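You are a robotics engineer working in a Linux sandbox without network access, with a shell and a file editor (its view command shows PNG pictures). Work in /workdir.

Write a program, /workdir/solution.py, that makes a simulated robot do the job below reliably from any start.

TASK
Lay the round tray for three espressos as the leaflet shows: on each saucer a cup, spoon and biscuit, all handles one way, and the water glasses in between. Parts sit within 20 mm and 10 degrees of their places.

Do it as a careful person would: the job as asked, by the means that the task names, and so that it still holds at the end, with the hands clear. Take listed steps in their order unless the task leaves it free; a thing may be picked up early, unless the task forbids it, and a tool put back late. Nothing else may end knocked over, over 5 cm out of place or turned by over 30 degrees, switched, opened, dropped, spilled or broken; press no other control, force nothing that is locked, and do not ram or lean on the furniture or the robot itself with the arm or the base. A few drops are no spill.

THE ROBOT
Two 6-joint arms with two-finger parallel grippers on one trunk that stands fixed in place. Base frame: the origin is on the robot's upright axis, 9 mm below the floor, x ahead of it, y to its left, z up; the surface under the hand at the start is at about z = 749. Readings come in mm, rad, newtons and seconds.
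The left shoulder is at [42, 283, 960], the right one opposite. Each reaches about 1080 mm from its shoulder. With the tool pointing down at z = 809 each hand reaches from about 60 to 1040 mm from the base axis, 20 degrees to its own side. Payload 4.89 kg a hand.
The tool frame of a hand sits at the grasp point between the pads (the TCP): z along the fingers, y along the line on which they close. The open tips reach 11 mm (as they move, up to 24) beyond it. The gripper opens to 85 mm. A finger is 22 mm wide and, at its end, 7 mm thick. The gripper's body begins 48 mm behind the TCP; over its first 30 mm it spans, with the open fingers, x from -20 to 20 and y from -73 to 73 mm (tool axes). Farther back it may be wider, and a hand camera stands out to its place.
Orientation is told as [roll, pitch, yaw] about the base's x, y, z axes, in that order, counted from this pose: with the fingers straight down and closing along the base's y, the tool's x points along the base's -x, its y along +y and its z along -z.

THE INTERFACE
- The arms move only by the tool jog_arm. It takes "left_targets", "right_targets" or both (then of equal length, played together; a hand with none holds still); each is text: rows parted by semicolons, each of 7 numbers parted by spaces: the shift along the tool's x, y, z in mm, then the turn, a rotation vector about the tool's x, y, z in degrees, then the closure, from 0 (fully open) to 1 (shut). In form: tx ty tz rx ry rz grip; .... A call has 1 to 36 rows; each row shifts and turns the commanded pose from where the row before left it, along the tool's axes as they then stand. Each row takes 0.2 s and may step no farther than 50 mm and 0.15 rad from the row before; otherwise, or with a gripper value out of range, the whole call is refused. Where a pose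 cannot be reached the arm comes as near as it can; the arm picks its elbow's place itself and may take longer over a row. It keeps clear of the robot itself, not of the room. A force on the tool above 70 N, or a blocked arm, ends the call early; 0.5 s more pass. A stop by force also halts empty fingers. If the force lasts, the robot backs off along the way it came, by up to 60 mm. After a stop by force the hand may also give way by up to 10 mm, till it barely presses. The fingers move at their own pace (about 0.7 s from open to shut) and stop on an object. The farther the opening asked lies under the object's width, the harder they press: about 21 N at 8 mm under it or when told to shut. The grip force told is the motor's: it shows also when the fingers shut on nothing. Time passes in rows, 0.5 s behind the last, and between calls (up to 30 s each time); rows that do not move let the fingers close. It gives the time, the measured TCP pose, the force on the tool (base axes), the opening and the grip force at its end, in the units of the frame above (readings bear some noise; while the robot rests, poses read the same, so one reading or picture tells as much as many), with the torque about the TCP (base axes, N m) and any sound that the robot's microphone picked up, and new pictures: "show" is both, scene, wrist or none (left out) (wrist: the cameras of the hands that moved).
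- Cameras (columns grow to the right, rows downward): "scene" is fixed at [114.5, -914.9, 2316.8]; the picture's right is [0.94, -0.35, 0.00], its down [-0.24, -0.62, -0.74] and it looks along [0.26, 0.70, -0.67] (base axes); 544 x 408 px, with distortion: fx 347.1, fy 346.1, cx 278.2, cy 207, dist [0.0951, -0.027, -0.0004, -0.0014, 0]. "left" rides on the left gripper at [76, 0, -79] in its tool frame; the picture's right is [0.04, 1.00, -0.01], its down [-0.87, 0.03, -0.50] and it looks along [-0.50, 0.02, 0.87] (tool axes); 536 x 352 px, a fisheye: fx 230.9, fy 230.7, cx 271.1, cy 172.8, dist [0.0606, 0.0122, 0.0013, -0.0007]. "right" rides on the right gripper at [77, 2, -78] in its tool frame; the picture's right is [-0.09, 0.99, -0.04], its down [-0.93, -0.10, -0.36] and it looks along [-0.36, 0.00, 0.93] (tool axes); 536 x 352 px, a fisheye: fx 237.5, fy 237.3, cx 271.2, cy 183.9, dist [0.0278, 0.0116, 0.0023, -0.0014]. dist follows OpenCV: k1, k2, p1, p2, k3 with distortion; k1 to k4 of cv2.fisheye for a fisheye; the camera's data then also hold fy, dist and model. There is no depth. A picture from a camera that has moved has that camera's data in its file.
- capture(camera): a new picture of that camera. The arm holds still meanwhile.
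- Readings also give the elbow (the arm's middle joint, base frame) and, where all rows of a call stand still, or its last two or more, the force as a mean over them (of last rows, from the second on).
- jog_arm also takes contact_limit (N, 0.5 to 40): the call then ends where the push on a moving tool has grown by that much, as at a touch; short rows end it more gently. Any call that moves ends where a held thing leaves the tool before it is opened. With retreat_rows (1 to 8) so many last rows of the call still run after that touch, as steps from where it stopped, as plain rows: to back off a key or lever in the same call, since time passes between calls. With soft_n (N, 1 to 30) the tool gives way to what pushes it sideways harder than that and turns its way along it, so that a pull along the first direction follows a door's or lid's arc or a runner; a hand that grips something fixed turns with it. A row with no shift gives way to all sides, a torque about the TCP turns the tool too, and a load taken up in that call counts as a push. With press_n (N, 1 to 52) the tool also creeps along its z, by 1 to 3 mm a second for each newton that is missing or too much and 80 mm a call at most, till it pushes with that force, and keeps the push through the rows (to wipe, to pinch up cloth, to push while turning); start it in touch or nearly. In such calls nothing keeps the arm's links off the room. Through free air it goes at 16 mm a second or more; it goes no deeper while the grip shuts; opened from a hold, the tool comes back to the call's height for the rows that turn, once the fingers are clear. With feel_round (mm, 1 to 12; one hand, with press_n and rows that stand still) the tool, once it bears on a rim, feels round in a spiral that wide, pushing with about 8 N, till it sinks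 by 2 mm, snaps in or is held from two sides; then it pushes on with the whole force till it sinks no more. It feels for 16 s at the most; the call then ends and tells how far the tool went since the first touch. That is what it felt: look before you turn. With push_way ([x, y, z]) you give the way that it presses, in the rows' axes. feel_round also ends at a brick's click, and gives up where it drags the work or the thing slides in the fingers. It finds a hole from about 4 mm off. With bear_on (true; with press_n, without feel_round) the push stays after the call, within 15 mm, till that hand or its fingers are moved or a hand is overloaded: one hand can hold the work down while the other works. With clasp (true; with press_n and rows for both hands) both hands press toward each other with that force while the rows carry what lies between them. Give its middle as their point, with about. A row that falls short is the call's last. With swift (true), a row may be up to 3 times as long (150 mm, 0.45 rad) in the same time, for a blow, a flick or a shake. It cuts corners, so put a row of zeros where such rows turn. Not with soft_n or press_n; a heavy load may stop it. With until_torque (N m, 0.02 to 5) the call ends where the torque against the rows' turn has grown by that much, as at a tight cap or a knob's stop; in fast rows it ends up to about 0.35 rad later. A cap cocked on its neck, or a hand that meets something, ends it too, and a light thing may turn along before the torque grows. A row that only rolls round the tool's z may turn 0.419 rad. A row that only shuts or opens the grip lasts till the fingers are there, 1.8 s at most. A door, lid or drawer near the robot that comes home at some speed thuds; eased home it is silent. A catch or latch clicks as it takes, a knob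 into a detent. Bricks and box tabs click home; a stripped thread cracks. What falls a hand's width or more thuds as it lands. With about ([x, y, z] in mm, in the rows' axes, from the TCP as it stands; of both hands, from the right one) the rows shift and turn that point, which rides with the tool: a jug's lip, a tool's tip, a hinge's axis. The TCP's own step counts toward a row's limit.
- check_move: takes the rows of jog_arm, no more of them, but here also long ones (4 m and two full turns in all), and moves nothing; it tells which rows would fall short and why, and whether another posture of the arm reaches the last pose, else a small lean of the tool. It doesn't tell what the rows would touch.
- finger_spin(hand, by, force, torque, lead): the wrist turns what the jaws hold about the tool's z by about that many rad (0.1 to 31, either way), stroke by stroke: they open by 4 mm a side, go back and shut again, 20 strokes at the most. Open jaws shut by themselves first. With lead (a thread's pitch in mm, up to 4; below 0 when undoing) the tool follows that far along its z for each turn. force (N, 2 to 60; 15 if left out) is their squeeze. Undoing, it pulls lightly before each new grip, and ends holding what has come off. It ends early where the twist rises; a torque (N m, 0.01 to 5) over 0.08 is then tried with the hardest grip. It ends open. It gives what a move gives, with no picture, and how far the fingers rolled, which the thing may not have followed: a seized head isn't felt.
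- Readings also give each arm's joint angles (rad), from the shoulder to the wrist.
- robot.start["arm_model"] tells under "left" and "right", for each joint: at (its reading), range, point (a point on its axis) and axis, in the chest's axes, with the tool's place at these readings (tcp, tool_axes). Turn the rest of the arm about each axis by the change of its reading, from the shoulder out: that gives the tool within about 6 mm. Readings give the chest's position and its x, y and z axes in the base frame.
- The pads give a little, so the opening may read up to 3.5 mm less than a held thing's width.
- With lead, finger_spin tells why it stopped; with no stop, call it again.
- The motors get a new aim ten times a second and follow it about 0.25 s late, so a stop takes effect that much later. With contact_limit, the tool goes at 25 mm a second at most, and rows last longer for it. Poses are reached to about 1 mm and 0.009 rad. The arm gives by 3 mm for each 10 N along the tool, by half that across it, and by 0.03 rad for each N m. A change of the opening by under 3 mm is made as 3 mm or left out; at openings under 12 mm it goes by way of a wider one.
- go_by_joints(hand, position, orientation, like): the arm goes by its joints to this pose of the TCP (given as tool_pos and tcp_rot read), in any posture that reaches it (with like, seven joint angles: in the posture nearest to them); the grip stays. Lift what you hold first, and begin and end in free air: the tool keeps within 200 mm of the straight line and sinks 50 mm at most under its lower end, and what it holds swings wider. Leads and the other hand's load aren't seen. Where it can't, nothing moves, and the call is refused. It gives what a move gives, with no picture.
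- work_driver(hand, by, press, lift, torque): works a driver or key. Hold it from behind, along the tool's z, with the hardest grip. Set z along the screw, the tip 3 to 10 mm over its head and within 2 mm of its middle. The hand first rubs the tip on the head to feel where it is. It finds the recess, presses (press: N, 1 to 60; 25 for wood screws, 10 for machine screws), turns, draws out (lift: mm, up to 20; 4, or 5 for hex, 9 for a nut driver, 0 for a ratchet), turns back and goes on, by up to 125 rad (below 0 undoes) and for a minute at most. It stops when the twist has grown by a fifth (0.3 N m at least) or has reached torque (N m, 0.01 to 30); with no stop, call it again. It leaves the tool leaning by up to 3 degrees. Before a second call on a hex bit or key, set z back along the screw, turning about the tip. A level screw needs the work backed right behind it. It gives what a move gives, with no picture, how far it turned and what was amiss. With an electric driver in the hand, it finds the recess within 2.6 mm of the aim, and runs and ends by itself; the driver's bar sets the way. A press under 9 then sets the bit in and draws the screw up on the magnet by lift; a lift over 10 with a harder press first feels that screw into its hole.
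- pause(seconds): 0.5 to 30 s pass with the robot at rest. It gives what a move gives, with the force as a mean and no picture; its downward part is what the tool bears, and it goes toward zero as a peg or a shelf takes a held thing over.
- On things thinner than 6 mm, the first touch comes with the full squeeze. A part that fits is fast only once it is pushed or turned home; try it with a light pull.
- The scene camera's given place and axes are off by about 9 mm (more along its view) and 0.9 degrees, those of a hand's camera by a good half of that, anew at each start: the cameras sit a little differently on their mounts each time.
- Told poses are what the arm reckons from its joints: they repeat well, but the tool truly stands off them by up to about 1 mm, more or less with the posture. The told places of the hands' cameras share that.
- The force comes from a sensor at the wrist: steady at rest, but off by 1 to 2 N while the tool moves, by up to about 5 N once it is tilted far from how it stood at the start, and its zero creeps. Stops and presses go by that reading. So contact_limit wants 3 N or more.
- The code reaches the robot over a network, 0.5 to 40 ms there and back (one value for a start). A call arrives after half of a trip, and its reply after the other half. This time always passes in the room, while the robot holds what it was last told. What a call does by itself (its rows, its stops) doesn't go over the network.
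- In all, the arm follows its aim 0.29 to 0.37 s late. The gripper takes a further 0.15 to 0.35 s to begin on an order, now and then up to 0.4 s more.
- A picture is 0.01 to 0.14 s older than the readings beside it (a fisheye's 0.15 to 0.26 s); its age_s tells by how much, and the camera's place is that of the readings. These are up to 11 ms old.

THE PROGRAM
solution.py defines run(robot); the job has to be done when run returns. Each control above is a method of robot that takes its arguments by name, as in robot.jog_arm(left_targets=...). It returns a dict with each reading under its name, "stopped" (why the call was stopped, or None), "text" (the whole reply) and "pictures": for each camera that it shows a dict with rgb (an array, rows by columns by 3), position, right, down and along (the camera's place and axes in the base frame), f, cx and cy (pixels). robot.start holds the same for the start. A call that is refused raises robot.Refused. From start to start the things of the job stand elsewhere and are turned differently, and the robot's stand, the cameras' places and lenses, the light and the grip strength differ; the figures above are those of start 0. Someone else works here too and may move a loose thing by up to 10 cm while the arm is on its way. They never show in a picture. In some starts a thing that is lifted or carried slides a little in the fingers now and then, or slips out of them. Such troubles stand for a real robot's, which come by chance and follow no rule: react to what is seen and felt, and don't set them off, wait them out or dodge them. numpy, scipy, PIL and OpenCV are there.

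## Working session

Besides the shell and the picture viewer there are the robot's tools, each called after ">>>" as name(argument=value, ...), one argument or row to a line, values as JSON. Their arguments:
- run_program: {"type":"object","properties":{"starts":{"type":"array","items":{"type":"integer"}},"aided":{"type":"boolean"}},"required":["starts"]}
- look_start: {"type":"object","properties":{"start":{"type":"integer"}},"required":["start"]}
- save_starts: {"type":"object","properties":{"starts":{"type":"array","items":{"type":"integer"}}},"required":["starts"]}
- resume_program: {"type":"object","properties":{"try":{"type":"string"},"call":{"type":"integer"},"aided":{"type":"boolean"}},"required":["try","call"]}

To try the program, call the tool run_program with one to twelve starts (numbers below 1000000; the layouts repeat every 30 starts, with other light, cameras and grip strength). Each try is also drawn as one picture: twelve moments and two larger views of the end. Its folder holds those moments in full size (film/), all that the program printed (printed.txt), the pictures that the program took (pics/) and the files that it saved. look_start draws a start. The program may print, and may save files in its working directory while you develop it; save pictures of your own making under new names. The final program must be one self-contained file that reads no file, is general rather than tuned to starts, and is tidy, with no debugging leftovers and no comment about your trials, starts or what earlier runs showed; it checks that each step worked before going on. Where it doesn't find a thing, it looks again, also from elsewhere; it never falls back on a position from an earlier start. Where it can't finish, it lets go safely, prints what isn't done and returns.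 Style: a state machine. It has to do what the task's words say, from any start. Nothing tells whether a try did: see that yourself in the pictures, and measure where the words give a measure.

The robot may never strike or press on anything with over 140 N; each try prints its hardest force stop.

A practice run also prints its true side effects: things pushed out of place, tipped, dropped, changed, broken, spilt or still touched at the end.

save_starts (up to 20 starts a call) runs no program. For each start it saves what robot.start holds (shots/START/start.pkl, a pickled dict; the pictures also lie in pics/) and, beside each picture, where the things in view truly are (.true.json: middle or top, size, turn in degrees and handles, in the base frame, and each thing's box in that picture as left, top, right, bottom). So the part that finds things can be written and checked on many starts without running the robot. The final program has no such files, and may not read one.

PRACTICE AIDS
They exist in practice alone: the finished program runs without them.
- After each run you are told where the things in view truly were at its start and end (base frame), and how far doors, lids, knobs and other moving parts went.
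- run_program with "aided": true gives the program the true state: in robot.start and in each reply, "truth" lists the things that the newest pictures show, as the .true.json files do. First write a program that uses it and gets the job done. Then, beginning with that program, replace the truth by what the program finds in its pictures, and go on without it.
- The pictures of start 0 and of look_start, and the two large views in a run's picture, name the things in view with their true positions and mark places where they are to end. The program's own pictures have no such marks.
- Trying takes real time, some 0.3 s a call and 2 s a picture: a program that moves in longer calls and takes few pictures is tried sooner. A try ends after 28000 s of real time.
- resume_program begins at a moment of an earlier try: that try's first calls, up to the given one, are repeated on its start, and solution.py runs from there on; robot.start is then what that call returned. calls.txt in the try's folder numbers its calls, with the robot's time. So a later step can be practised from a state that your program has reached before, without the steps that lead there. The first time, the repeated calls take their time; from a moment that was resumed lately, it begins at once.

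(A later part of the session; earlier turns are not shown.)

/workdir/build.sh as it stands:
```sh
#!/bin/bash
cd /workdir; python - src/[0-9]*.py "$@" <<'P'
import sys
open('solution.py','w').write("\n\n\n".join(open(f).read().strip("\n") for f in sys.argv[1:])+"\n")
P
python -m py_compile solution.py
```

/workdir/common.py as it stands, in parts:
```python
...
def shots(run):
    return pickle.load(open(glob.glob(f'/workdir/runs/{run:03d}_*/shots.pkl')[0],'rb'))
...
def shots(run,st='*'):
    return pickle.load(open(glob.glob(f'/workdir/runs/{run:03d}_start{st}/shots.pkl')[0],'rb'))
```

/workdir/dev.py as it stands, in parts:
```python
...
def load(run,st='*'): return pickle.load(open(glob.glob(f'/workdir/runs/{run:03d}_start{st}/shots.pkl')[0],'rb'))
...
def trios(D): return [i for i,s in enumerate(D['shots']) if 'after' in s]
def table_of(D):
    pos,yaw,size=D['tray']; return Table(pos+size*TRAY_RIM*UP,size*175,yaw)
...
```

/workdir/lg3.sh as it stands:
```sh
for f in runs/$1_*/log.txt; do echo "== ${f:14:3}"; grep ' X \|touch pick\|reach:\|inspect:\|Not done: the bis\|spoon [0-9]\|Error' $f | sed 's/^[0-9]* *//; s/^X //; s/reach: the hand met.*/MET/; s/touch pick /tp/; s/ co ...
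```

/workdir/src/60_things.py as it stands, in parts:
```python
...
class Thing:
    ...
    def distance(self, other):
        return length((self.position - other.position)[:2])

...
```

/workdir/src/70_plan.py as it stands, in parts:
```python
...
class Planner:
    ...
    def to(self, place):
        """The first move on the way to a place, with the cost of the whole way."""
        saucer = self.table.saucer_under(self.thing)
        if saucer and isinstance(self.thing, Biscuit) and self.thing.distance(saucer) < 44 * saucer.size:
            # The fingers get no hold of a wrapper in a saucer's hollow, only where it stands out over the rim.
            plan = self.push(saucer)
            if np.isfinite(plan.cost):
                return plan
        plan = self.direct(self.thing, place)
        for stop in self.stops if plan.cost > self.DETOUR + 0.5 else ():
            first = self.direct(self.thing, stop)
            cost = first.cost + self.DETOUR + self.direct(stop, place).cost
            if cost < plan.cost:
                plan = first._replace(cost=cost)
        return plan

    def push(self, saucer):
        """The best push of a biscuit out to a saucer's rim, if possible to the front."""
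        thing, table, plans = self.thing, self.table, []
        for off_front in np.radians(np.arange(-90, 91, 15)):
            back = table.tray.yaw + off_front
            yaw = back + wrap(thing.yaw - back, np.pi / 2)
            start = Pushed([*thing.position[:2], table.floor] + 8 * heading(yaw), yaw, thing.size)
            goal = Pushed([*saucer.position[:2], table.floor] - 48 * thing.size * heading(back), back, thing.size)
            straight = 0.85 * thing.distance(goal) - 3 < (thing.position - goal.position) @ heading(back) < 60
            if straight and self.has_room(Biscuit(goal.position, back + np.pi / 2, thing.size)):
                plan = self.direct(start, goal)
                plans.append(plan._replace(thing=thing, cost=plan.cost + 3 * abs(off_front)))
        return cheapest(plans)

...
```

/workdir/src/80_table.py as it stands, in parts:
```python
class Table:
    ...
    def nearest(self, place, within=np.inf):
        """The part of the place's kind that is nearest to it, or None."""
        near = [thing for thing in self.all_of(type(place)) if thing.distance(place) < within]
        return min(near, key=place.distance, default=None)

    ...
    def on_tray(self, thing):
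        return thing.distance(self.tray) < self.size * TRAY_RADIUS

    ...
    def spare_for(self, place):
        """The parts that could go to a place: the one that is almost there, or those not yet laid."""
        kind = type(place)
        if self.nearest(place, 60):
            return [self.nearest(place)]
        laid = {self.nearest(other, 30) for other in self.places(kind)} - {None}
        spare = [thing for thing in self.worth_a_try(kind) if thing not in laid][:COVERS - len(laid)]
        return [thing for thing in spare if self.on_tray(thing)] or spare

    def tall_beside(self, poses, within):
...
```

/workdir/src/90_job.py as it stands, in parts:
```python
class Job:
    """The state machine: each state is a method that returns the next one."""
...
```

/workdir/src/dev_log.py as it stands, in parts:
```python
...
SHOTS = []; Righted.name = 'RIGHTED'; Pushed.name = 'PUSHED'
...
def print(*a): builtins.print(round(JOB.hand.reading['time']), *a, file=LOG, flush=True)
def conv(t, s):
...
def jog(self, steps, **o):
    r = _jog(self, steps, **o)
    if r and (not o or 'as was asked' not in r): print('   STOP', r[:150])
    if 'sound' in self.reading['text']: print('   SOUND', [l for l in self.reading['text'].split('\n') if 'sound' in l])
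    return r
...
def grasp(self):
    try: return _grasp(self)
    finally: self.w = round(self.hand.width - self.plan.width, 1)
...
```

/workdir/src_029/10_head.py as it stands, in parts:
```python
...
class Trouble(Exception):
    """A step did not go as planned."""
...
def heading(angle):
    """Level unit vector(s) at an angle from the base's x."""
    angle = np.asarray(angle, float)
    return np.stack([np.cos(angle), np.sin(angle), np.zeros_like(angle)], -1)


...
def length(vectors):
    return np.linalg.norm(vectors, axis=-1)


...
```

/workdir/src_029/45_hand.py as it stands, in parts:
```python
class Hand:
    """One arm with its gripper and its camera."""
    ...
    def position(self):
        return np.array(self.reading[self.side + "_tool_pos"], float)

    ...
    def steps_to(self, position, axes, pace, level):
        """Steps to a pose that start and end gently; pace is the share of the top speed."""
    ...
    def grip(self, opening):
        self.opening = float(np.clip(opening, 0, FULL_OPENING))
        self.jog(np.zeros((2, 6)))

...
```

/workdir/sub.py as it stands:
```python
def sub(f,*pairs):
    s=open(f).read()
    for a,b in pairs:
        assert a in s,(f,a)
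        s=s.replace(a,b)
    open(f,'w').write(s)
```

>>> run_program(
  starts=[232,216,225,235],
  aided=true,
)

```text
start 232: the program ran to its end; ended at 2173 s after 1046 calls; force stops 0; side effects: none; picture: runs/033_start232/film.png
truly, at the start (base frame, mm): round bar tray middle [815.0, 102.0, 751.0], turned -84.0 degrees; small saucer middle [669.0, 491.0, 757.0], turned -21.0 degrees; demitasse cup middle [1016.0, -146.0, 775.0], turned -132.0 degrees; demitasse spoon middle [781.0, -182.0, 762.0], turned 89.0 degrees; wrapped ginger biscuit middle [779.0, -294.0, 762.0], turned -91.0 degrees; small water glass middle [931.0, -134.0, 785.0], turned -30.0 degrees; small saucer middle [782.0, 377.0, 757.0], turned -135.0 degrees; demitasse cup middle [1013.0, -225.0, 775.0], turned -50.0 degrees; demitasse spoon middle [821.0, -183.0, 762.0], turned 89.0 degrees; wrapped ginger biscuit middle [833.0, -295.0, 762.0], turned -91.0 degrees; small water glass middle [917.0, -222.0, 785.0], turned -156.0 degrees; small saucer middle [876.0, 504.0, 757.0], turned -172.0 degrees; demitasse cup middle [1011.0, -308.0, 775.0], turned 20.0 degrees; demitasse spoon middle [853.0, -200.0, 760.0], turned 79.0 degrees; wrapped ginger biscuit middle [887.0, -296.0, 762.0], turned -91.0 degrees; small water glass middle [884.0, 365.0, 785.0], turned 54.0 degrees
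truly, at the end (base frame, mm): round bar tray middle [815.0, 102.0, 751.0], turned -84.0 degrees; small saucer middle [904.0, 109.0, 752.0], turned -43.0 degrees; demitasse cup middle [1017.0, -144.0, 775.0], turned -132.0 degrees; demitasse spoon middle [935.0, 102.0, 762.0], turned 105.0 degrees; wrapped ginger biscuit middle [863.0, 100.0, 761.0], turned -84.0 degrees; small water glass middle [932.0, -133.0, 785.0], turned -30.0 degrees; small saucer middle [764.0, 177.0, 752.0], turned -129.0 degrees; demitasse cup middle [1015.0, -223.0, 775.0], turned -50.0 degrees; demitasse spoon middle [799.0, 176.0, 764.0], turned 97.0 degrees; wrapped ginger biscuit middle [732.0, 8.0, 762.0], turned -84.0 degrees; small water glass middle [918.0, -221.0, 785.0], turned -155.0 degrees; small saucer middle [777.0, 19.0, 752.0], turned -173.0 degrees; demitasse spoon middle [820.0, 18.0, 766.0], turned 86.0 degrees; wrapped ginger biscuit middle [721.0, 174.0, 761.0], turned -84.0 degrees; small water glass middle [884.0, 365.0, 785.0], turned 54.0 degrees; beech board middle [910.0, -227.0, 748.0], turned -90.0 degrees

start 216: the program ran to its end; ended at 2081 s after 1124 calls; force stops 0; side effects: none; picture: runs/033_start216/film.png
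truly, at the start (base frame, mm): round bar tray middle [791.0, -171.0, 762.0], turned -88.0 degrees; small saucer middle [763.0, 229.0, 767.0], turned -41.0 degrees; demitasse cup middle [914.0, -408.0, 786.0], turned -2.0 degrees; demitasse spoon middle [684.0, -463.0, 770.0], turned 77.0 degrees; wrapped ginger biscuit middle [688.0, -575.0, 773.0], turned 90.0 degrees; small water glass middle [830.0, -430.0, 797.0], turned 19.0 degrees; small saucer middle [844.0, 85.0, 767.0], turned -67.0 degrees; demitasse cup middle [915.0, -487.0, 786.0], turned -160.0 degrees; demitasse spoon middle [728.0, -448.0, 772.0], turned 90.0 degrees; wrapped ginger biscuit middle [742.0, -575.0, 773.0], turned 90.0 degrees; small water glass middle [815.0, -506.0, 797.0], turned -79.0 degrees; small saucer middle [955.0, 198.0, 767.0], turned 45.0 degrees; demitasse cup middle [935.0, -571.0, 786.0], turned 137.0 degrees; demitasse spoon middle [761.0, -451.0, 772.0], turned 84.0 degrees; wrapped ginger biscuit middle [796.0, -575.0, 773.0], turned 90.0 degrees; small water glass middle [952.0, 89.0, 796.0], turned 131.0 degrees
truly, at the end (base frame, mm): round bar tray middle [791.0, -171.0, 762.0], turned -88.0 degrees; small saucer middle [883.0, -197.0, 763.0], turned -74.0 degrees; demitasse cup middle [915.0, -407.0, 786.0], turned -2.0 degrees; demitasse spoon middle [802.0, -96.0, 775.0], turned 80.0 degrees; wrapped ginger biscuit middle [835.0, -191.0, 773.0], turned -105.0 degrees; small water glass middle [831.0, -429.0, 797.0], turned 19.0 degrees; small saucer middle [765.0, -81.0, 763.0], turned -44.0 degrees; demitasse cup middle [917.0, -486.0, 786.0], turned -160.0 degrees; demitasse spoon middle [920.0, -210.0, 776.0], turned 76.0 degrees; wrapped ginger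 biscuit middle [724.0, -69.0, 772.0], turned 75.0 degrees; small water glass middle [845.0, 85.0, 796.0], turned 0.0 degrees; small saucer middle [730.0, -245.0, 763.0], turned 53.0 degrees; demitasse cup middle [936.0, -570.0, 786.0], turned 137.0 degrees; demitasse spoon middle [763.0, -260.0, 775.0], turned 80.0 degrees; wrapped ginger biscuit middle [686.0, -233.0, 773.0], turned 77.0 degrees; small water glass middle [952.0, 89.0, 796.0], turned 131.0 degrees

start 225: the program ran to its end; ended at 1646 s after 842 calls; force stops 0; side effects: none; picture: runs/033_start225/film.png
truly, at the start (base frame, mm): round bar tray middle [775.0, 171.0, 744.0], turned -77.0 degrees; small saucer middle [601.0, 567.0, 750.0], turned -179.0 degrees; demitasse cup middle [965.0, 9.0, 768.0], turned 20.0 degrees; demitasse spoon middle [744.0, -119.0, 756.0], turned 132.0 degrees; wrapped ginger biscuit middle [781.0, -227.0, 757.0], turned 15.0 degrees; small water glass middle [869.0, -19.0, 778.0], turned -100.0 degrees; small saucer middle [677.0, 462.0, 750.0], turned 159.0 degrees; demitasse cup middle [997.0, -72.0, 768.0], turned 68.0 degrees; demitasse spoon middle [791.0, -117.0, 754.0], turned 132.0 degrees; wrapped ginger biscuit middle [838.0, -208.0, 757.0], turned 109.0 degrees; small water glass middle [916.0, -125.0, 778.0], turned -151.0 degrees; small saucer middle [754.0, 575.0, 750.0], turned -88.0 degrees; demitasse cup middle [1035.0, -159.0, 768.0], turned 8.0 degrees; demitasse spoon middle [828.0, -91.0, 756.0], turned 148.0 degrees; wrapped ginger biscuit middle [894.0, -188.0, 757.0], turned 18.0 degrees; small water glass middle [819.0, 447.0, 776.0], turned 91.0 degrees
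truly, at the end (base frame, mm): round bar tray middle [775.0, 171.0, 744.0], turned -77.0 degrees; small saucer middle [720.0, 236.0, 745.0], turned 151.0 degrees; demitasse cup middle [965.0, 10.0, 768.0], turned 20.0 degrees; demitasse spoon middle [756.0, 239.0, 757.0], turned 100.0 degrees; wrapped ginger biscuit middle [680.0, 229.0, 754.0], turned 98.0 degrees; small water glass middle [869.0, -20.0, 778.0], turned -100.0 degrees; small saucer middle [858.0, 184.0, 745.0], turned 136.0 degrees; demitasse cup middle [998.0, -71.0, 768.0], turned 69.0 degrees; demitasse spoon middle [783.0, 91.0, 757.0], turned 100.0 degrees; wrapped ginger biscuit middle [819.0, 178.0, 754.0], turned 95.0 degrees; small water glass middle [918.0, -125.0, 778.0], turned -151.0 degrees; small saucer middle [747.0, 88.0, 745.0], turned -90.0 degrees; demitasse cup middle [1037.0, -157.0, 768.0], turned 9.0 degrees; demitasse spoon middle [894.0, 187.0, 757.0], turned 100.0 degrees; wrapped ginger biscuit middle [706.0, 81.0, 754.0], turned -81.0 degrees; small water glass middle [819.0, 447.0, 776.0], turned 91.0 degrees

start 235: the program ran to its end; ended at 1501 s after 798 calls; force stops 0; side effects: none; picture: runs/033_start235/film.png
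truly, at the start (base frame, mm): round bar tray middle [802.0, -22.0, 746.0], turned -84.0 degrees; small saucer middle [755.0, 412.0, 752.0], turned 78.0 degrees; demitasse cup middle [977.0, -290.0, 772.0], turned -63.0 degrees; demitasse spoon middle [710.0, -327.0, 757.0], turned 88.0 degrees; wrapped ginger biscuit middle [706.0, -439.0, 758.0], turned -92.0 degrees; small water glass middle [863.0, -284.0, 783.0], turned -49.0 degrees; small saucer middle [846.0, 259.0, 752.0], turned -111.0 degrees; demitasse cup middle [965.0, -381.0, 772.0], turned -42.0 degrees; demitasse spoon middle [750.0, -321.0, 756.0], turned 86.0 degrees; wrapped ginger biscuit middle [760.0, -451.0, 758.0], turned -101.0 degrees; small water glass middle [848.0, -358.0, 783.0], turned -82.0 degrees; small saucer middle [946.0, 363.0, 752.0], turned 74.0 degrees; demitasse cup middle [979.0, -477.0, 772.0], turned -53.0 degrees; demitasse spoon middle [801.0, -331.0, 757.0], turned 88.0 degrees; wrapped ginger biscuit middle [828.0, -444.0, 758.0], turned -92.0 degrees; small water glass middle [970.0, 247.0, 782.0], turned 124.0 degrees
truly, at the end (base frame, mm): round bar tray middle [802.0, -22.0, 746.0], turned -84.0 degrees; small saucer middle [760.0, 69.0, 748.0], turned 57.0 degrees; demitasse cup middle [977.0, -290.0, 772.0], turned -63.0 degrees; demitasse spoon middle [938.0, -38.0, 761.0], turned 84.0 degrees; wrapped ginger biscuit middle [854.0, -27.0, 757.0], turned 84.0 degrees; small water glass middle [864.0, -284.0, 783.0], turned -49.0 degrees; small saucer middle [746.0, -103.0, 748.0], turned -103.0 degrees; demitasse cup middle [966.0, -381.0, 772.0], turned -42.0 degrees; demitasse spoon middle [802.0, 63.0, 761.0], turned 86.0 degrees; wrapped ginger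 biscuit middle [712.0, 67.0, 758.0], turned -92.0 degrees; small water glass middle [848.0, -358.0, 783.0], turned -82.0 degrees; small saucer middle [899.0, -32.0, 748.0], turned 57.0 degrees; demitasse cup middle [980.0, -477.0, 772.0], turned -53.0 degrees; demitasse spoon middle [788.0, -111.0, 761.0], turned 84.0 degrees; wrapped ginger biscuit middle [700.0, -99.0, 758.0], turned -96.0 degrees; small water glass middle [970.0, 247.0, 782.0], turned 124.0 degrees
```

```bash
cd /workdir && bash lg3.sh 033 | sed -E 's/\(B[0-9]+ [-0-9]+ [-0-9]+ z(9|10|11) [^)]*\) w44 [-0-9,]+ GOT/./g; s/(\(B[0-9]+) [-0-9]+ [-0-9]+/\1/g; s/ t0\)/)/g; s/,-?0 / /g'
```

```text
== 216
tp11.5 tp3.5 spoon 0 right tp3.5 spoon 1 right tp9.4 MISS tp6.5 spoon 2 right . . (B117 z-0 y16) w37 30 GOT . . (S138 -16 -24 z13 y-24 t4) PUSH (S145 -36 -40 z16 y-49 t15) w37 -9,-1 GOT spoon 0 right (S159 -2 0 z11 y32) PUSH (S166 -47 20 z16 y75 t16) w37 -9,2 GOT spoon 0 right spoon 0 right (S194 -21 -4 z11 y15) PUSH (B201 z-0 y26) w37 30 GOT (B208 z3 y14 t11) w37 20 GOT (B215 z-0 y14) w37 20 GOT (B222 z3 y14 t11) w37 20 GOT (B229 z-0 y13) w37 20 GOT (S236 -11 18 z12 y30) PUSH (S243 -17 46 z16 y16 t16) w37 -9,-1 GOT (S250 -2 23 z12 y13 t1) PUSH (S257 -12 49 z16 y14 t15) w37 -9 GOT . . (B285 z-0 y3) w37 20 GOT (B292 z-0 y12) w37 20 GOT (B299 z-0 y28) w37 20 GOT (S306 9 -28 z13 y-9 t7) PUSH SEEN WRONG 310 spoon 0.23 [-0.1 -0.4 -6.6] 0.9 (S313 4 -50 z15 y0 t15) w37 -19,-1 GOT (S320 -45 -10 z15 y10 t15) w37 -19,11 GOT spoon 0 right (S334 -44 -10 z15 y11 t15) w37 -19,11 GOT spoon 0 right (S348 -41 -8 z13 y14 t13) PUSH (S355 -1 -38 z13 y-4 t11) PUSH SEEN WRONG 359 spoon 0.22 [-0.2 -0.1 -6.6] 1.4 (S362 0 -49 z15 y0 t15) w37 -9 GOT 

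== 225
tp12.5 tp3.5 spoon 0 left tp3.9 spoon 1 left spoon 2 left . . . (B99 z6 y-80 t26) w44 -20 MISS (B106 z0 y-78) w37 -20 tp8.0 MET (B113 z0 y-78) w37 -20 tp7.8 MET . (B127 z0 y8) w37 -20 (B134 z0 y8) w37 -20 GOT (S141 1 20 z10 y-14) PUSH (S148 -10 51 z15 y15 t15) w37 -19,1 GOT (S155 -13 -7 z11 y9) PUSH (S162 -34 36 z15 y46 t15) w37 -19 GOT (B169 z0 y-78) w44 -20 GOT (B176 z0 y-67) w44 -20 GOT (B183 z0 y-54) w44 -20 GOT (B190 z0 y-45) w44 -20 GOT (B197 z0 y-50) w44 -20 GOT (S204 -1 15 z11 y4) PUSH (S211 -13 -49 z16 y-14 t15) w37 9 GOT spoon 0 left (S225 -3 -18 z11 y-19 t180) PUSH (S232 -4 -50 z15 y-0 t165) w37 9,-1 GOT SEEN WRONG 236 spoon 0.26 [ 0.5 -1.  -6.2] 3.0 . . (B253 z0 y-78) w44 -20 GOT (B260 z0 y-77) w44 -20 GOT (B267 z0 y-75) w44 -20 GOT 

== 232
tp11.8 MISS spoon 0 left spoon 1 right spoon 2 right . . . (B114 z0 y-5) w37 -30 GOT (B121 z0 y-5) w37 -30 GOT (S128 -21 -3 z12 y31 t1) PUSH (B135 z0 y-3) w37 -20 GOT (B142 z0 y-2) w37 -20 GOT (B149 z0 y-3) w37 -20 GOT (B156 z0 y6) w37 -20 GOT (B163 z0 y-16) w37 -20 GOT (S170 -17 2 z10 y-60) PUSH (S177 -45 18 z14 y-23 t16) w37 -20,11 MISS SEEN WRONG 181 spoon 0.17 [  0.4   0.3 -10.6] 2.2 spoon 1 left (S191 -42 21 z15 y-24 t16) w44 -9,1 GOT . (S211 -9 10 z12 y0) PUSH (S218 -1 -50 z16 y1 t15) w37 -31,-1 GOT (S225 -6 4 z10 y45) PUSH (S232 -51 8 z15 y-87 t16) w37 -9,2 GOT (B239 z3 y51 t135) w44 -20 (B246 z3 y51 t135) w44 -20 (B253 z3 y51 t135) w44 -20 GOT (S259 -20 22 z11 y-9 t173) PUSH (S265 -39 -29 z16 y-48 t164) w37 -9,1 GOT (S271 -29 -16 z13 y28 t173) PUSH spoon 2 right (S283 -46 -11 z15 y5 t164) w37 -21,-11 GOT (S289 -40 -10 z14 y10 t166) PUSH spoon 2 left (S301 -42 -10 z14 y12 t166) PUSH (S307 -46 -12 z15 y15 t164) w37 -20,-11 GOT (S313 -23 -6 z12 y42 t177) PUSH (S319 -48 -9 z16 y1 t164) w37 -21,-11 MISS SEEN WRONG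 322 spoon 0.03 [ 1.1 -0.1 -1.1] 3.8 spoon 2 right (S331 -39 -10 z12 y10 t167) PUSH 

== 235
tp11.6 SEEN WRONG 19 spoon 0.2 [  1.6   2.2 -10. ] 0.0 spoon 0 right spoon 1 right tp3.2 spoon 2 right spoon 2 right . . (B95 z0 y3) w37 -20 GOT (B102 z0 y4) w37 -20 GOT (B109 z0 y-8) w37 -20 tp6.7 MET . (S123 -17 14 z10 y13 t1) PUSH (S130 -35 35 z14 y42 t15) w37 -9 GOT (B137 z0 y-8) w37 -20 GOT (B144 z0 y3) w37 -20 GOT (B151 z2 y3 t9) w37 -20 GOT (B158 z2 y3 t9) w37 -20 GOT (B165 z0 y9) w37 -20 GOT (S172 -15 -15 z10 y43) PUSH (S179 -46 -22 z15 y23 t15) w37 -20,-11 GOT (S186 -20 -13 z11 y6 t2) PUSH . . (B207 z0 y3) w37 20 GOT (B214 z0 y-1) w37 20 GOT (B221 z3 y3 t12) w37 20 GOT (S228 -3 -18 z10 y-15) PUSH (S235 -29 -42 z15 y-42 t16) w37 -9,-1 GOT (S242 -10 27 z11 y-44 t5) PUSH (S249 -39 32 z15 y-37 t15) w37 -20,11 GOT 
```

```bash
cd /workdir; cp -r src src_033; (awk '/S313/{f=1} /S355/{f=0} f' runs/033_start216/log.txt; echo; awk '/S283/{f=1} f' runs/033_start232/log.txt) | sed 's/  */ /g' | cut -c1-125
```

```text
1767 X (S313 4 -50 z15 y0 t15) w37 -19,-1
1784 X GOT
1801 biscuit STOPOVER right cost 4.1 w 0.4 CROSS ERR [ 5.3 1.6 -4. ] -15.0 0.27 true [ 5.3 2.7 -2.7] -14.8
1812 X (S320 -45 -10 z15 y10 t15) w37 -19,11
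1827 X GOT
1828 STOP stopped in row 4 (right hand): the held thing left the tool; the commanded pose is now the measured one
1828 carry: the right hand did not arrive: stopped in row 4 (right hand): the held thing left the tool; the commanded pose is
1838 new 324 biscuit [ 836.5 -195.8 767.3] 0.31
1882 spoon 0 right cost 3.1 w -0.3 ERR [-0.9 -1.3 0.4] 0.9 0.3 true [-0.7 0.4 -0.2] -0.6
1891 X (S334 -44 -10 z15 y11 t15) w37 -19,11
1906 X GOT
1907 STOP stopped in row 4 (right hand): the held thing left the tool; the commanded pose is now the measured one
1907 carry: the right hand did not arrive: stopped in row 4 (right hand): the held thing left the tool; the commanded pose is
1916 gone 338 spoon [ 921.5 -211.4 768.8]
1916 new 338 biscuit [ 839.8 -195.2 766.2] 0.33
1916 new 338 spoon [ 913.9 -214.9 764.7] 0.16
1959 spoon 0 right cost 3.6 w -0.3 ERR [-2.2 -1.7 -0.4] 0.9 0.31 true [-2.5 0. -0.2] 0.4
1969 X (S348 -41 -8 z13 y14 t13) PUSH
1999 new 352 biscuit [ 834.7 -191.3 768.4] 0.31
1999 PUSHED STOPOVER right cost 6.9 w -0.3 ERR None None

1766 X (S283 -46 -11 z15 y5 t164) w37 -21,-11
1779 X GOT
1780 STOP stopped in row 4 (left hand): the held thing left the tool; the commanded pose is now the measured one
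1780 carry: the left hand did not arrive: stopped in row 4 (left hand): the held thing left the tool; the commanded pose is n
1790 new 286 biscuit [737.3 3.7 754.4] 0.37
1805 X (S289 -40 -10 z14 y10 t166) PUSH
1836 new 292 biscuit [731.2 0.4 758.2] 0.31
1836 SEEN WRONG 292 spoon -0.06 [ 2.7 0.2 -6.6] 5.1
1836 PUSHED STOPOVER right cost 7.4 w -5.4 ERR None None
1850 SEEN WRONG 295 spoon -0.22 [ 2.9 -0.7 -8.4] 2.5
1890 SEEN WRONG 298 spoon -0.14 [ 0.2 0.8 -5.9] 6.8
1890 spoon 2 left cost 6.3 w -3.5 ERR [ 2.2 0.2 -4.9] 1.2 -0.14 true [ 1.9 -0.6 1.1] -5.6
1901 SEEN WRONG 301 spoon -0.2 [-3.4 0.2 4.9] 4.5
1901 X (S301 -42 -10 z14 y12 t166) PUSH
1932 new 304 biscuit [732.4 3.5 755.8] 0.32
1932 SEEN WRONG 304 spoon -0.2 [-2.1 5.5 -0.7] 8.4
1932 PUSHED STOPOVER right cost 7.4 w -3.5 ERR None None
1954 SEEN WRONG 307 spoon -0.21 [-2. 5.8 -4. ] 7.2
1954 X (S307 -46 -12 z15 y15 t164) w37 -20,-11
1968 X GOT
1986 SEEN WRONG 310 spoon -0.16 [-1.8 5.4 -0.4] 5.4
1986 biscuit STOPOVER left cost 4.5 w 0.4 CROSS ERR [-1.6 -1.8 -5. ] 6.4 0.41 true [-1.8 -1.5 -4.4] 6.3
1995 SEEN WRONG 313 spoon -0.17 [-2.5 6.5 -1.2] 6.8
1995 X (S313 -23 -6 z12 y42 t177) PUSH
2040 new 316 biscuit [730.3 6.2 757. ] 0.32
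2040 SEEN WRONG 316 spoon -0.22 [-3.6 4.5 4.8] 7.7
2040 PUSHED STOPOVER right cost 6.0 w 0.4 ERR None None
2060 SEEN WRONG 319 spoon -0.19 [-2.7 4. 2.9] 5.0
2060 X (S319 -48 -9 z16 y1 t164) w37 -21,-11
2073 X MISS
2073 grasp: the fingers did not get the biscuit
2083 gone 322 spoon [814.3 19. 762.4]
2083 new 322 spoon [809.1 9.9 756.4] 0.03
2083 SEEN WRONG 322 spoon 0.03 [ 1.1 -0.1 -1.1] 3.8
2103 SEEN WRONG 325 spoon -0.16 [0.4 1.3 0. ] 5.6
2133 SEEN WRONG 328 spoon -0.22 [-0.1 5.2 -8.2] 7.9
2133 spoon 2 right cost 4.1 w -3.5 ERR [ 2.4 3.6 -7.1] -0.7 -0.22 true [ 2.1 -1.6 1.1] -8.6
2145 SEEN WRONG 331 spoon -0.21 [-2.2 5.2 -2.9] 8.6
2145 X (S331 -39 -10 z12 y10 t167) PUSH
2173 new 334 biscuit [730.9 7.7 756.7] 0.32
2173 SEEN WRONG 334 spoon -0.19 [-1.9 4.1 1.2] 8.6
2173 PUSHED STOPOVER right cost 7.3 w -3.5 ERR None None
2173 Not done: the cup is missing or out of place at 3 of its 3 places.
2173 Not done: the glass is missing or out of place at 3 of its 3 places.
2173 END cpu 429 heading 4.6
```

```bash
cd /workdir && python - <<'E'
from sub import sub
sub('src/70_plan.py',("< 44 * saucer.size","< 47.5 * saucer.size"),("- 48 * thing.size","- 50 * thing.size"),("heading(back) < 60","heading(back) < 62"))
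E
cp src/dev_tip.py src/dev_bis.py; cat > src/dev_tip.py <<'E'
rng = np.random.default_rng(int(time.time() * 1000) % 100000)
N = Counter(); Job.TROUBLES = 60; DROP = {Saucer: 2, Spoon: 1}; SKIP = (Biscuit, Cup, Glass)
_next, _carry = Job.next_place, Job.carry
def next_place(self):
    for K in SKIP:
        for i in range(3): self.tries[K, i] = 99
    r = _next(self)
    return None if r == self.review and SKIP else r
def carry(self):
    p, t, hand = self.plan, self.table, self.hand
    N[self.slot] += p.place is self.place
    if p.place is self.place and N[self.slot] <= DROP.get(type(p.thing), 0):
        leg = [rng.integers(2)]; share = rng.uniform(0.1, 1) if leg[0] else rng.uniform(0.4, 1); tag = f'{leg[0] + share:.1f}'
        def move(position, axes, pace=1.0, level=False):
            if leg[0]: leg[0] -= 1; return Hand.move(hand, position, axes, pace, level)
            steps = hand.steps_to(position, axes, pace, level); hand.jog(steps[:int(share * len(steps)) + 1])
            hand.grip(p.width + 25); tr = self.robot.capture(camera=hand.side)['truth'] + self.robot.capture(camera='scene')['truth']
            b = min((c for c in (conv(x, t.size) for x in tr) if type(c) is type(p.thing) and not t.nearest(c, 4)), key=lambda c: length(c.position - hand.position), default=None)
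            print('X DROP', p.thing.name[:2], tag, len(SHOTS), b and f"r{b.distance(t.tray) / t.size:.0f} z{b.position[2] - t.height:.0f} t{b.t['tilt']}")
            raise Trouble('LET FALL')
        hand.move = move
    try: return _carry(self)
    finally: hand.__dict__.pop('move', None)
Job.next_place, Job.carry = next_place, carry
E
./build.sh src/dev_log.py src/dev_tip.py
cat > lg4.sh <<'E'
for f in runs/$1_*/log.txt; do echo "== ${f:14:3}"; grep ' X \|reach:\|inspect:\|stand_up:\|grasp:\|carry: the\|recover:\| cost \|Error\|TRAY\|70 N' $f | sed -E 's/^[0-9]* *//; s/^X DROP/|/; s/reach: the hand met.*/MET/; s/grasp: .*/MISS/; s/carry: .*/SLIP/; s/ (left|right) cost.*//; s/[a-z_]*: no grasp.*/NG/; s/saucer /S/; s/spoon /P/' | cut -c1-50 | uniq -c | sed -E 's/^ *1 //; s/^ *([0-9]+) /\1x/' | tr '\n' ' ' | cut -c1-1500; echo; done
E
```

```text
(no output)
```

>>> run_program(
  starts=[226,228,229,231],
  aided=true,
)

```text
start 226: the program ran to its end; ended at 1783 s after 887 calls; force stops 0; side effects: none; picture: runs/034_start226/film.png
truly, at the start (base frame, mm): round bar tray middle [752.0, 97.0, 746.0], turned -104.0 degrees; small saucer middle [683.0, 511.0, 752.0], turned 139.0 degrees; demitasse cup middle [1004.0, -156.0, 770.0], turned -38.0 degrees; demitasse spoon middle [734.0, -229.0, 757.0], turned 98.0 degrees; wrapped ginger biscuit middle [753.0, -338.0, 758.0], turned 94.0 degrees; small water glass middle [905.0, -175.0, 780.0], turned 84.0 degrees; small saucer middle [814.0, 385.0, 752.0], turned -162.0 degrees; demitasse cup middle [1035.0, -244.0, 770.0], turned 37.0 degrees; demitasse spoon middle [790.0, -222.0, 757.0], turned 94.0 degrees; wrapped ginger biscuit middle [815.0, -334.0, 758.0], turned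 -174.0 degrees; small water glass middle [905.0, -246.0, 780.0], turned 81.0 degrees; small saucer middle [896.0, 505.0, 752.0], turned 93.0 degrees; demitasse cup middle [1013.0, -332.0, 770.0], turned 164.0 degrees; demitasse spoon middle [836.0, -219.0, 757.0], turned 94.0 degrees; wrapped ginger biscuit middle [876.0, -329.0, 758.0], turned 94.0 degrees; small water glass middle [921.0, 394.0, 779.0], turned 162.0 degrees
truly, at the end (base frame, mm): round bar tray middle [751.0, 96.0, 746.0], turned -104.0 degrees; small saucer middle [705.0, 170.0, 758.0], turned 115.0 degrees; demitasse cup middle [1004.0, -156.0, 770.0], turned -38.0 degrees; demitasse spoon middle [803.0, -94.0, 754.0], turned 89.0 degrees; wrapped ginger biscuit middle [753.0, -338.0, 758.0], turned 94.0 degrees; small water glass middle [905.0, -175.0, 780.0], turned 84.0 degrees; small saucer middle [839.0, 102.0, 747.0], turned -167.0 degrees; demitasse cup middle [1035.0, -244.0, 770.0], turned 37.0 degrees; demitasse spoon middle [875.0, 100.0, 759.0], turned 95.0 degrees; wrapped ginger biscuit middle [815.0, -333.0, 758.0], turned -174.0 degrees; small water glass middle [961.0, -235.0, 780.0], turned 80.0 degrees; small saucer middle [706.0, 174.0, 747.0], turned 107.0 degrees; demitasse cup middle [1013.0, -332.0, 770.0], turned 164.0 degrees; demitasse spoon middle [743.0, 168.0, 770.0], turned 96.0 degrees; wrapped ginger biscuit middle [876.0, -329.0, 758.0], turned 94.0 degrees; small water glass middle [921.0, 395.0, 779.0], turned 162.0 degrees

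start 228: the program ran to its end; ended at 1635 s after 751 calls; force stops 0; side effects: none; picture: runs/034_start228/film.png
truly, at the start (base frame, mm): round bar tray middle [814.0, -155.0, 761.0], turned -85.0 degrees; small saucer middle [821.0, 285.0, 767.0], turned -3.0 degrees; demitasse cup middle [968.0, -483.0, 787.0], turned -65.0 degrees; demitasse spoon middle [692.0, -467.0, 770.0], turned 76.0 degrees; wrapped ginger biscuit middle [668.0, -561.0, 772.0], turned 65.0 degrees; small water glass middle [867.0, -450.0, 797.0], turned 69.0 degrees; small saucer middle [902.0, 98.0, 767.0], turned 87.0 degrees; demitasse cup middle [933.0, -543.0, 787.0], turned -13.0 degrees; demitasse spoon middle [743.0, -461.0, 772.0], turned 91.0 degrees; wrapped ginger biscuit middle [727.0, -567.0, 772.0], turned 85.0 degrees; small water glass middle [821.0, -512.0, 797.0], turned 87.0 degrees; small saucer middle [1011.0, 211.0, 767.0], turned -118.0 degrees; demitasse cup middle [896.0, -618.0, 787.0], turned -54.0 degrees; demitasse spoon middle [784.0, -462.0, 770.0], turned 75.0 degrees; wrapped ginger biscuit middle [787.0, -576.0, 772.0], turned -82.0 degrees; small water glass middle [1024.0, 86.0, 797.0], turned 112.0 degrees
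truly, at the end (base frame, mm): round bar tray middle [814.0, -155.0, 761.0], turned -85.0 degrees; small saucer middle [909.0, -179.0, 762.0], turned -15.0 degrees; demitasse cup middle [968.0, -483.0, 787.0], turned -65.0 degrees; demitasse spoon middle [829.0, -77.0, 776.0], turned 76.0 degrees; wrapped ginger biscuit middle [668.0, -561.0, 772.0], turned 65.0 degrees; small water glass middle [867.0, -450.0, 797.0], turned 69.0 degrees; small saucer middle [840.0, 22.0, 786.0], turned 94.0 degrees; demitasse cup middle [933.0, -543.0, 787.0], turned -13.0 degrees; demitasse spoon middle [948.0, -192.0, 776.0], turned 75.0 degrees; wrapped ginger biscuit middle [727.0, -567.0, 772.0], turned 85.0 degrees; small water glass middle [821.0, -512.0, 797.0], turned 87.0 degrees; small saucer middle [790.0, -64.0, 765.0], turned -116.0 degrees; demitasse cup middle [896.0, -618.0, 787.0], turned -54.0 degrees; demitasse spoon middle [785.0, -455.0, 768.0], turned 78.0 degrees; wrapped ginger biscuit middle [787.0, -576.0, 772.0], turned -82.0 degrees; small water glass middle [1025.0, 85.0, 797.0], turned 111.0 degrees

start 229: the program ran to its end; ended at 956 s after 502 calls; force stops 0; side effects: none; picture: runs/034_start229/film.png
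truly, at the start (base frame, mm): round bar tray middle [772.0, 148.0, 748.0], turned -73.0 degrees; small saucer middle [599.0, 546.0, 754.0], turned 14.0 degrees; demitasse cup middle [961.0, -36.0, 772.0], turned -25.0 degrees; demitasse spoon middle [724.0, -179.0, 756.0], turned 122.0 degrees; wrapped ginger biscuit middle [785.0, -282.0, 757.0], turned -66.0 degrees; small water glass middle [848.0, -70.0, 783.0], turned -180.0 degrees; small saucer middle [709.0, 417.0, 754.0], turned 103.0 degrees; demitasse cup middle [993.0, -113.0, 772.0], turned 6.0 degrees; demitasse spoon middle [774.0, -159.0, 756.0], turned 114.0 degrees; wrapped ginger biscuit middle [835.0, -259.0, 757.0], turned -66.0 degrees; small water glass middle [882.0, -151.0, 783.0], turned 140.0 degrees; small saucer middle [834.0, 521.0, 754.0], turned -83.0 degrees; demitasse cup middle [1020.0, -191.0, 772.0], turned -119.0 degrees; demitasse spoon middle [820.0, -157.0, 754.0], turned 120.0 degrees; wrapped ginger biscuit middle [884.0, -237.0, 757.0], turned -66.0 degrees; small water glass middle [834.0, 410.0, 783.0], turned 145.0 degrees
truly, at the end (base frame, mm): round bar tray middle [772.0, 148.0, 747.0], turned -73.0 degrees; small saucer middle [864.0, 165.0, 749.0], turned -35.0 degrees; demitasse cup middle [963.0, -35.0, 772.0], turned -25.0 degrees; demitasse spoon middle [892.0, 148.0, 759.0], turned 96.0 degrees; wrapped ginger biscuit middle [787.0, -280.0, 757.0], turned -66.0 degrees; small water glass middle [851.0, -69.0, 783.0], turned 180.0 degrees; small saucer middle [714.0, 228.0, 749.0], turned 128.0 degrees; demitasse cup middle [995.0, -112.0, 772.0], turned 6.0 degrees; demitasse spoon middle [770.0, 58.0, 761.0], turned 98.0 degrees; wrapped ginger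 biscuit middle [836.0, -258.0, 757.0], turned -66.0 degrees; small water glass middle [885.0, -149.0, 783.0], turned 140.0 degrees; small saucer middle [736.0, 55.0, 749.0], turned -80.0 degrees; demitasse cup middle [1022.0, -190.0, 772.0], turned -119.0 degrees; demitasse spoon middle [755.0, 230.0, 762.0], turned 98.0 degrees; wrapped ginger biscuit middle [886.0, -236.0, 757.0], turned -66.0 degrees; small water glass middle [834.0, 410.0, 783.0], turned 145.0 degrees

start 231: the program ran to its end; ended at 1232 s after 617 calls; force stops 0; side effects: none; picture: runs/034_start231/film.png
truly, at the start (base frame, mm): round bar tray middle [797.0, -7.0, 746.0], turned -97.0 degrees; small saucer middle [722.0, 392.0, 753.0], turned -86.0 degrees; demitasse cup middle [975.0, -247.0, 772.0], turned 167.0 degrees; demitasse spoon middle [729.0, -300.0, 756.0], turned 91.0 degrees; wrapped ginger biscuit middle [732.0, -427.0, 757.0], turned 91.0 degrees; small water glass middle [886.0, -258.0, 783.0], turned -111.0 degrees; small saucer middle [841.0, 263.0, 753.0], turned -29.0 degrees; demitasse cup middle [997.0, -347.0, 772.0], turned -33.0 degrees; demitasse spoon middle [771.0, -299.0, 756.0], turned 91.0 degrees; wrapped ginger biscuit middle [789.0, -426.0, 757.0], turned -178.0 degrees; small water glass middle [875.0, -333.0, 783.0], turned 36.0 degrees; small saucer middle [947.0, 400.0, 753.0], turned -136.0 degrees; demitasse cup middle [969.0, -432.0, 772.0], turned 35.0 degrees; demitasse spoon middle [814.0, -298.0, 756.0], turned 91.0 degrees; wrapped ginger biscuit middle [847.0, -424.0, 757.0], turned 91.0 degrees; small water glass middle [965.0, 221.0, 783.0], turned -77.0 degrees
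truly, at the end (base frame, mm): round bar tray middle [797.0, -7.0, 746.0], turned -97.0 degrees; small saucer middle [895.0, -18.0, 747.0], turned -119.0 degrees; demitasse cup middle [975.0, -247.0, 772.0], turned 167.0 degrees; demitasse spoon middle [937.0, -28.0, 760.0], turned 86.0 degrees; wrapped ginger biscuit middle [732.0, -427.0, 757.0], turned 91.0 degrees; small water glass middle [886.0, -258.0, 783.0], turned -111.0 degrees; small saucer middle [739.0, -84.0, 747.0], turned -32.0 degrees; demitasse cup middle [997.0, -347.0, 772.0], turned -33.0 degrees; demitasse spoon middle [805.0, 84.0, 761.0], turned 83.0 degrees; wrapped ginger biscuit middle [789.0, -426.0, 757.0], turned -178.0 degrees; small water glass middle [875.0, -333.0, 783.0], turned 36.0 degrees; small saucer middle [762.0, 91.0, 747.0], turned -148.0 degrees; demitasse cup middle [969.0, -432.0, 772.0], turned 35.0 degrees; demitasse spoon middle [780.0, -96.0, 760.0], turned 83.0 degrees; wrapped ginger biscuit middle [847.0, -424.0, 757.0], turned 91.0 degrees; small water glass middle [965.0, 221.0, 783.0], turned -77.0 degrees
truly, parts that move: brown pizza box front wall turns from 90 (shut) to 0 (open) degrees: -0 at the start, -0 to -0 on the way, -0 at the end
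```

```bash
cd /workdir && bash lg4.sh 034
```

```text
== 226
| sa 1.4 41 r228 z-17 t19 | sa 1.8 48 r97 z5 t0 S0 | sa 1.3 69 r307 z9 t0 MET | sa 1.5 83 r180 z4 t14 S1 | sa 1.5 134 r87 z15 t1 | sp 1.4 330 r207 z14 t52 P0 MISS | sp 0.5 358 r351 z15 t10 P1 

== 228
| sa 1.9 32 r86 z6 t0 | sa 1.3 39 r81 z6 t0 S0 | sa 1.4 53 r181 z-10 t27 | sa 0.7 60 r356 z10 t0 S1 | sp 1.6 267 r136 z15 t16 2xP0 | sp 0.6 292 r317 z16 t1 P1 

== 229
| sa 0.6 32 r391 z10 t0 | sa 0.8 39 r381 z10 t0 S0 | sa 1.3 53 r218 z6 t5 | sa 1.6 60 r99 z5 t0 S1 | sa 0.5 74 r367 z10 t0 | sa 0.4 81 r378 z10 t0 S2 | sp 0.5 95 r318 z11 t21 2xP0 | sp 1.6 116 r44 z21 t26 2xP1 | sp 1.3 150 r49 z21 t26 P2 

== 231
| sa 0.5 74 r380 z-14 t24 | sa 0.4 81 r389 z-13 t24 SLIP S0 | sa 1.1 102 r224 z9 t3 | sa 1.2 109 r202 z-2 t15 MISS S1 | sa 0.9 142 r221 z9 t4 | sa 0.4 149 r225 z9 t3 S2 | sp 1.9 163 r102 z21 t5 P0 | sp 1.4 177 r126 z22 t6 P1 | sp 1.2 191 r243 z16 t8 P2 
```

```bash
cd /workdir && python - <<'E'
from sub import sub
sub('src/80_table.py',("""        return [thing for thing in spare if self.on_tray(thing)] or spare
""","""        stacked = [thing for thing in laid if kind is Saucer and thing.position[2] > self.floor + 7]
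        return [thing for thing in spare if self.on_tray(thing)] or spare or stacked
"""))
sub('src/dev_tip.py',("DROP = {Saucer: 2, Spoon: 1}; SKIP = (Biscuit, Cup, Glass)","DROP = {Cup: 1, Glass: 1}; SKIP = ()"),("leg = [rng.integers(2)]","leg = [1]"),("p.width + 25","p.width + (10 if p.thing.tall else 25)"),("N[self.slot] <= DROP","self.slot[1] != ODD and N[self.slot] <= DROP"),("N = Counter();","N = Counter(); ODD = rng.integers(3);"))
E
cat > t46.py <<'E'
from dev import *
R=[]
for f in glob.glob('runs/0[23][1489]_*/shots.pkl'):
    D=pickle.load(open(f,'rb')); t=table_of(D); S=D['shots']
    z={round(p[2]-t.floor,1) for i in trios(D) for n,p,*_ in S[i]['after'] if n=='saucer' and length((p-t.tray.position)[:2])<110}; R+=list(z)
    if max(z)>5: print(f[5:17],np.array(sorted(z)[-12:]))
print(np.percentile(R,[0,2,50,98]))
E
python t46.py; ./build.sh src/dev_log.py src/dev_tip.py
```

```text
034_start226 [-1.8 -1.1 -0.3  1.5  1.9  2.   2.3  2.7  8.2 10.1 13.5]
[-1.9 -1.1  0.8  3.1]
```

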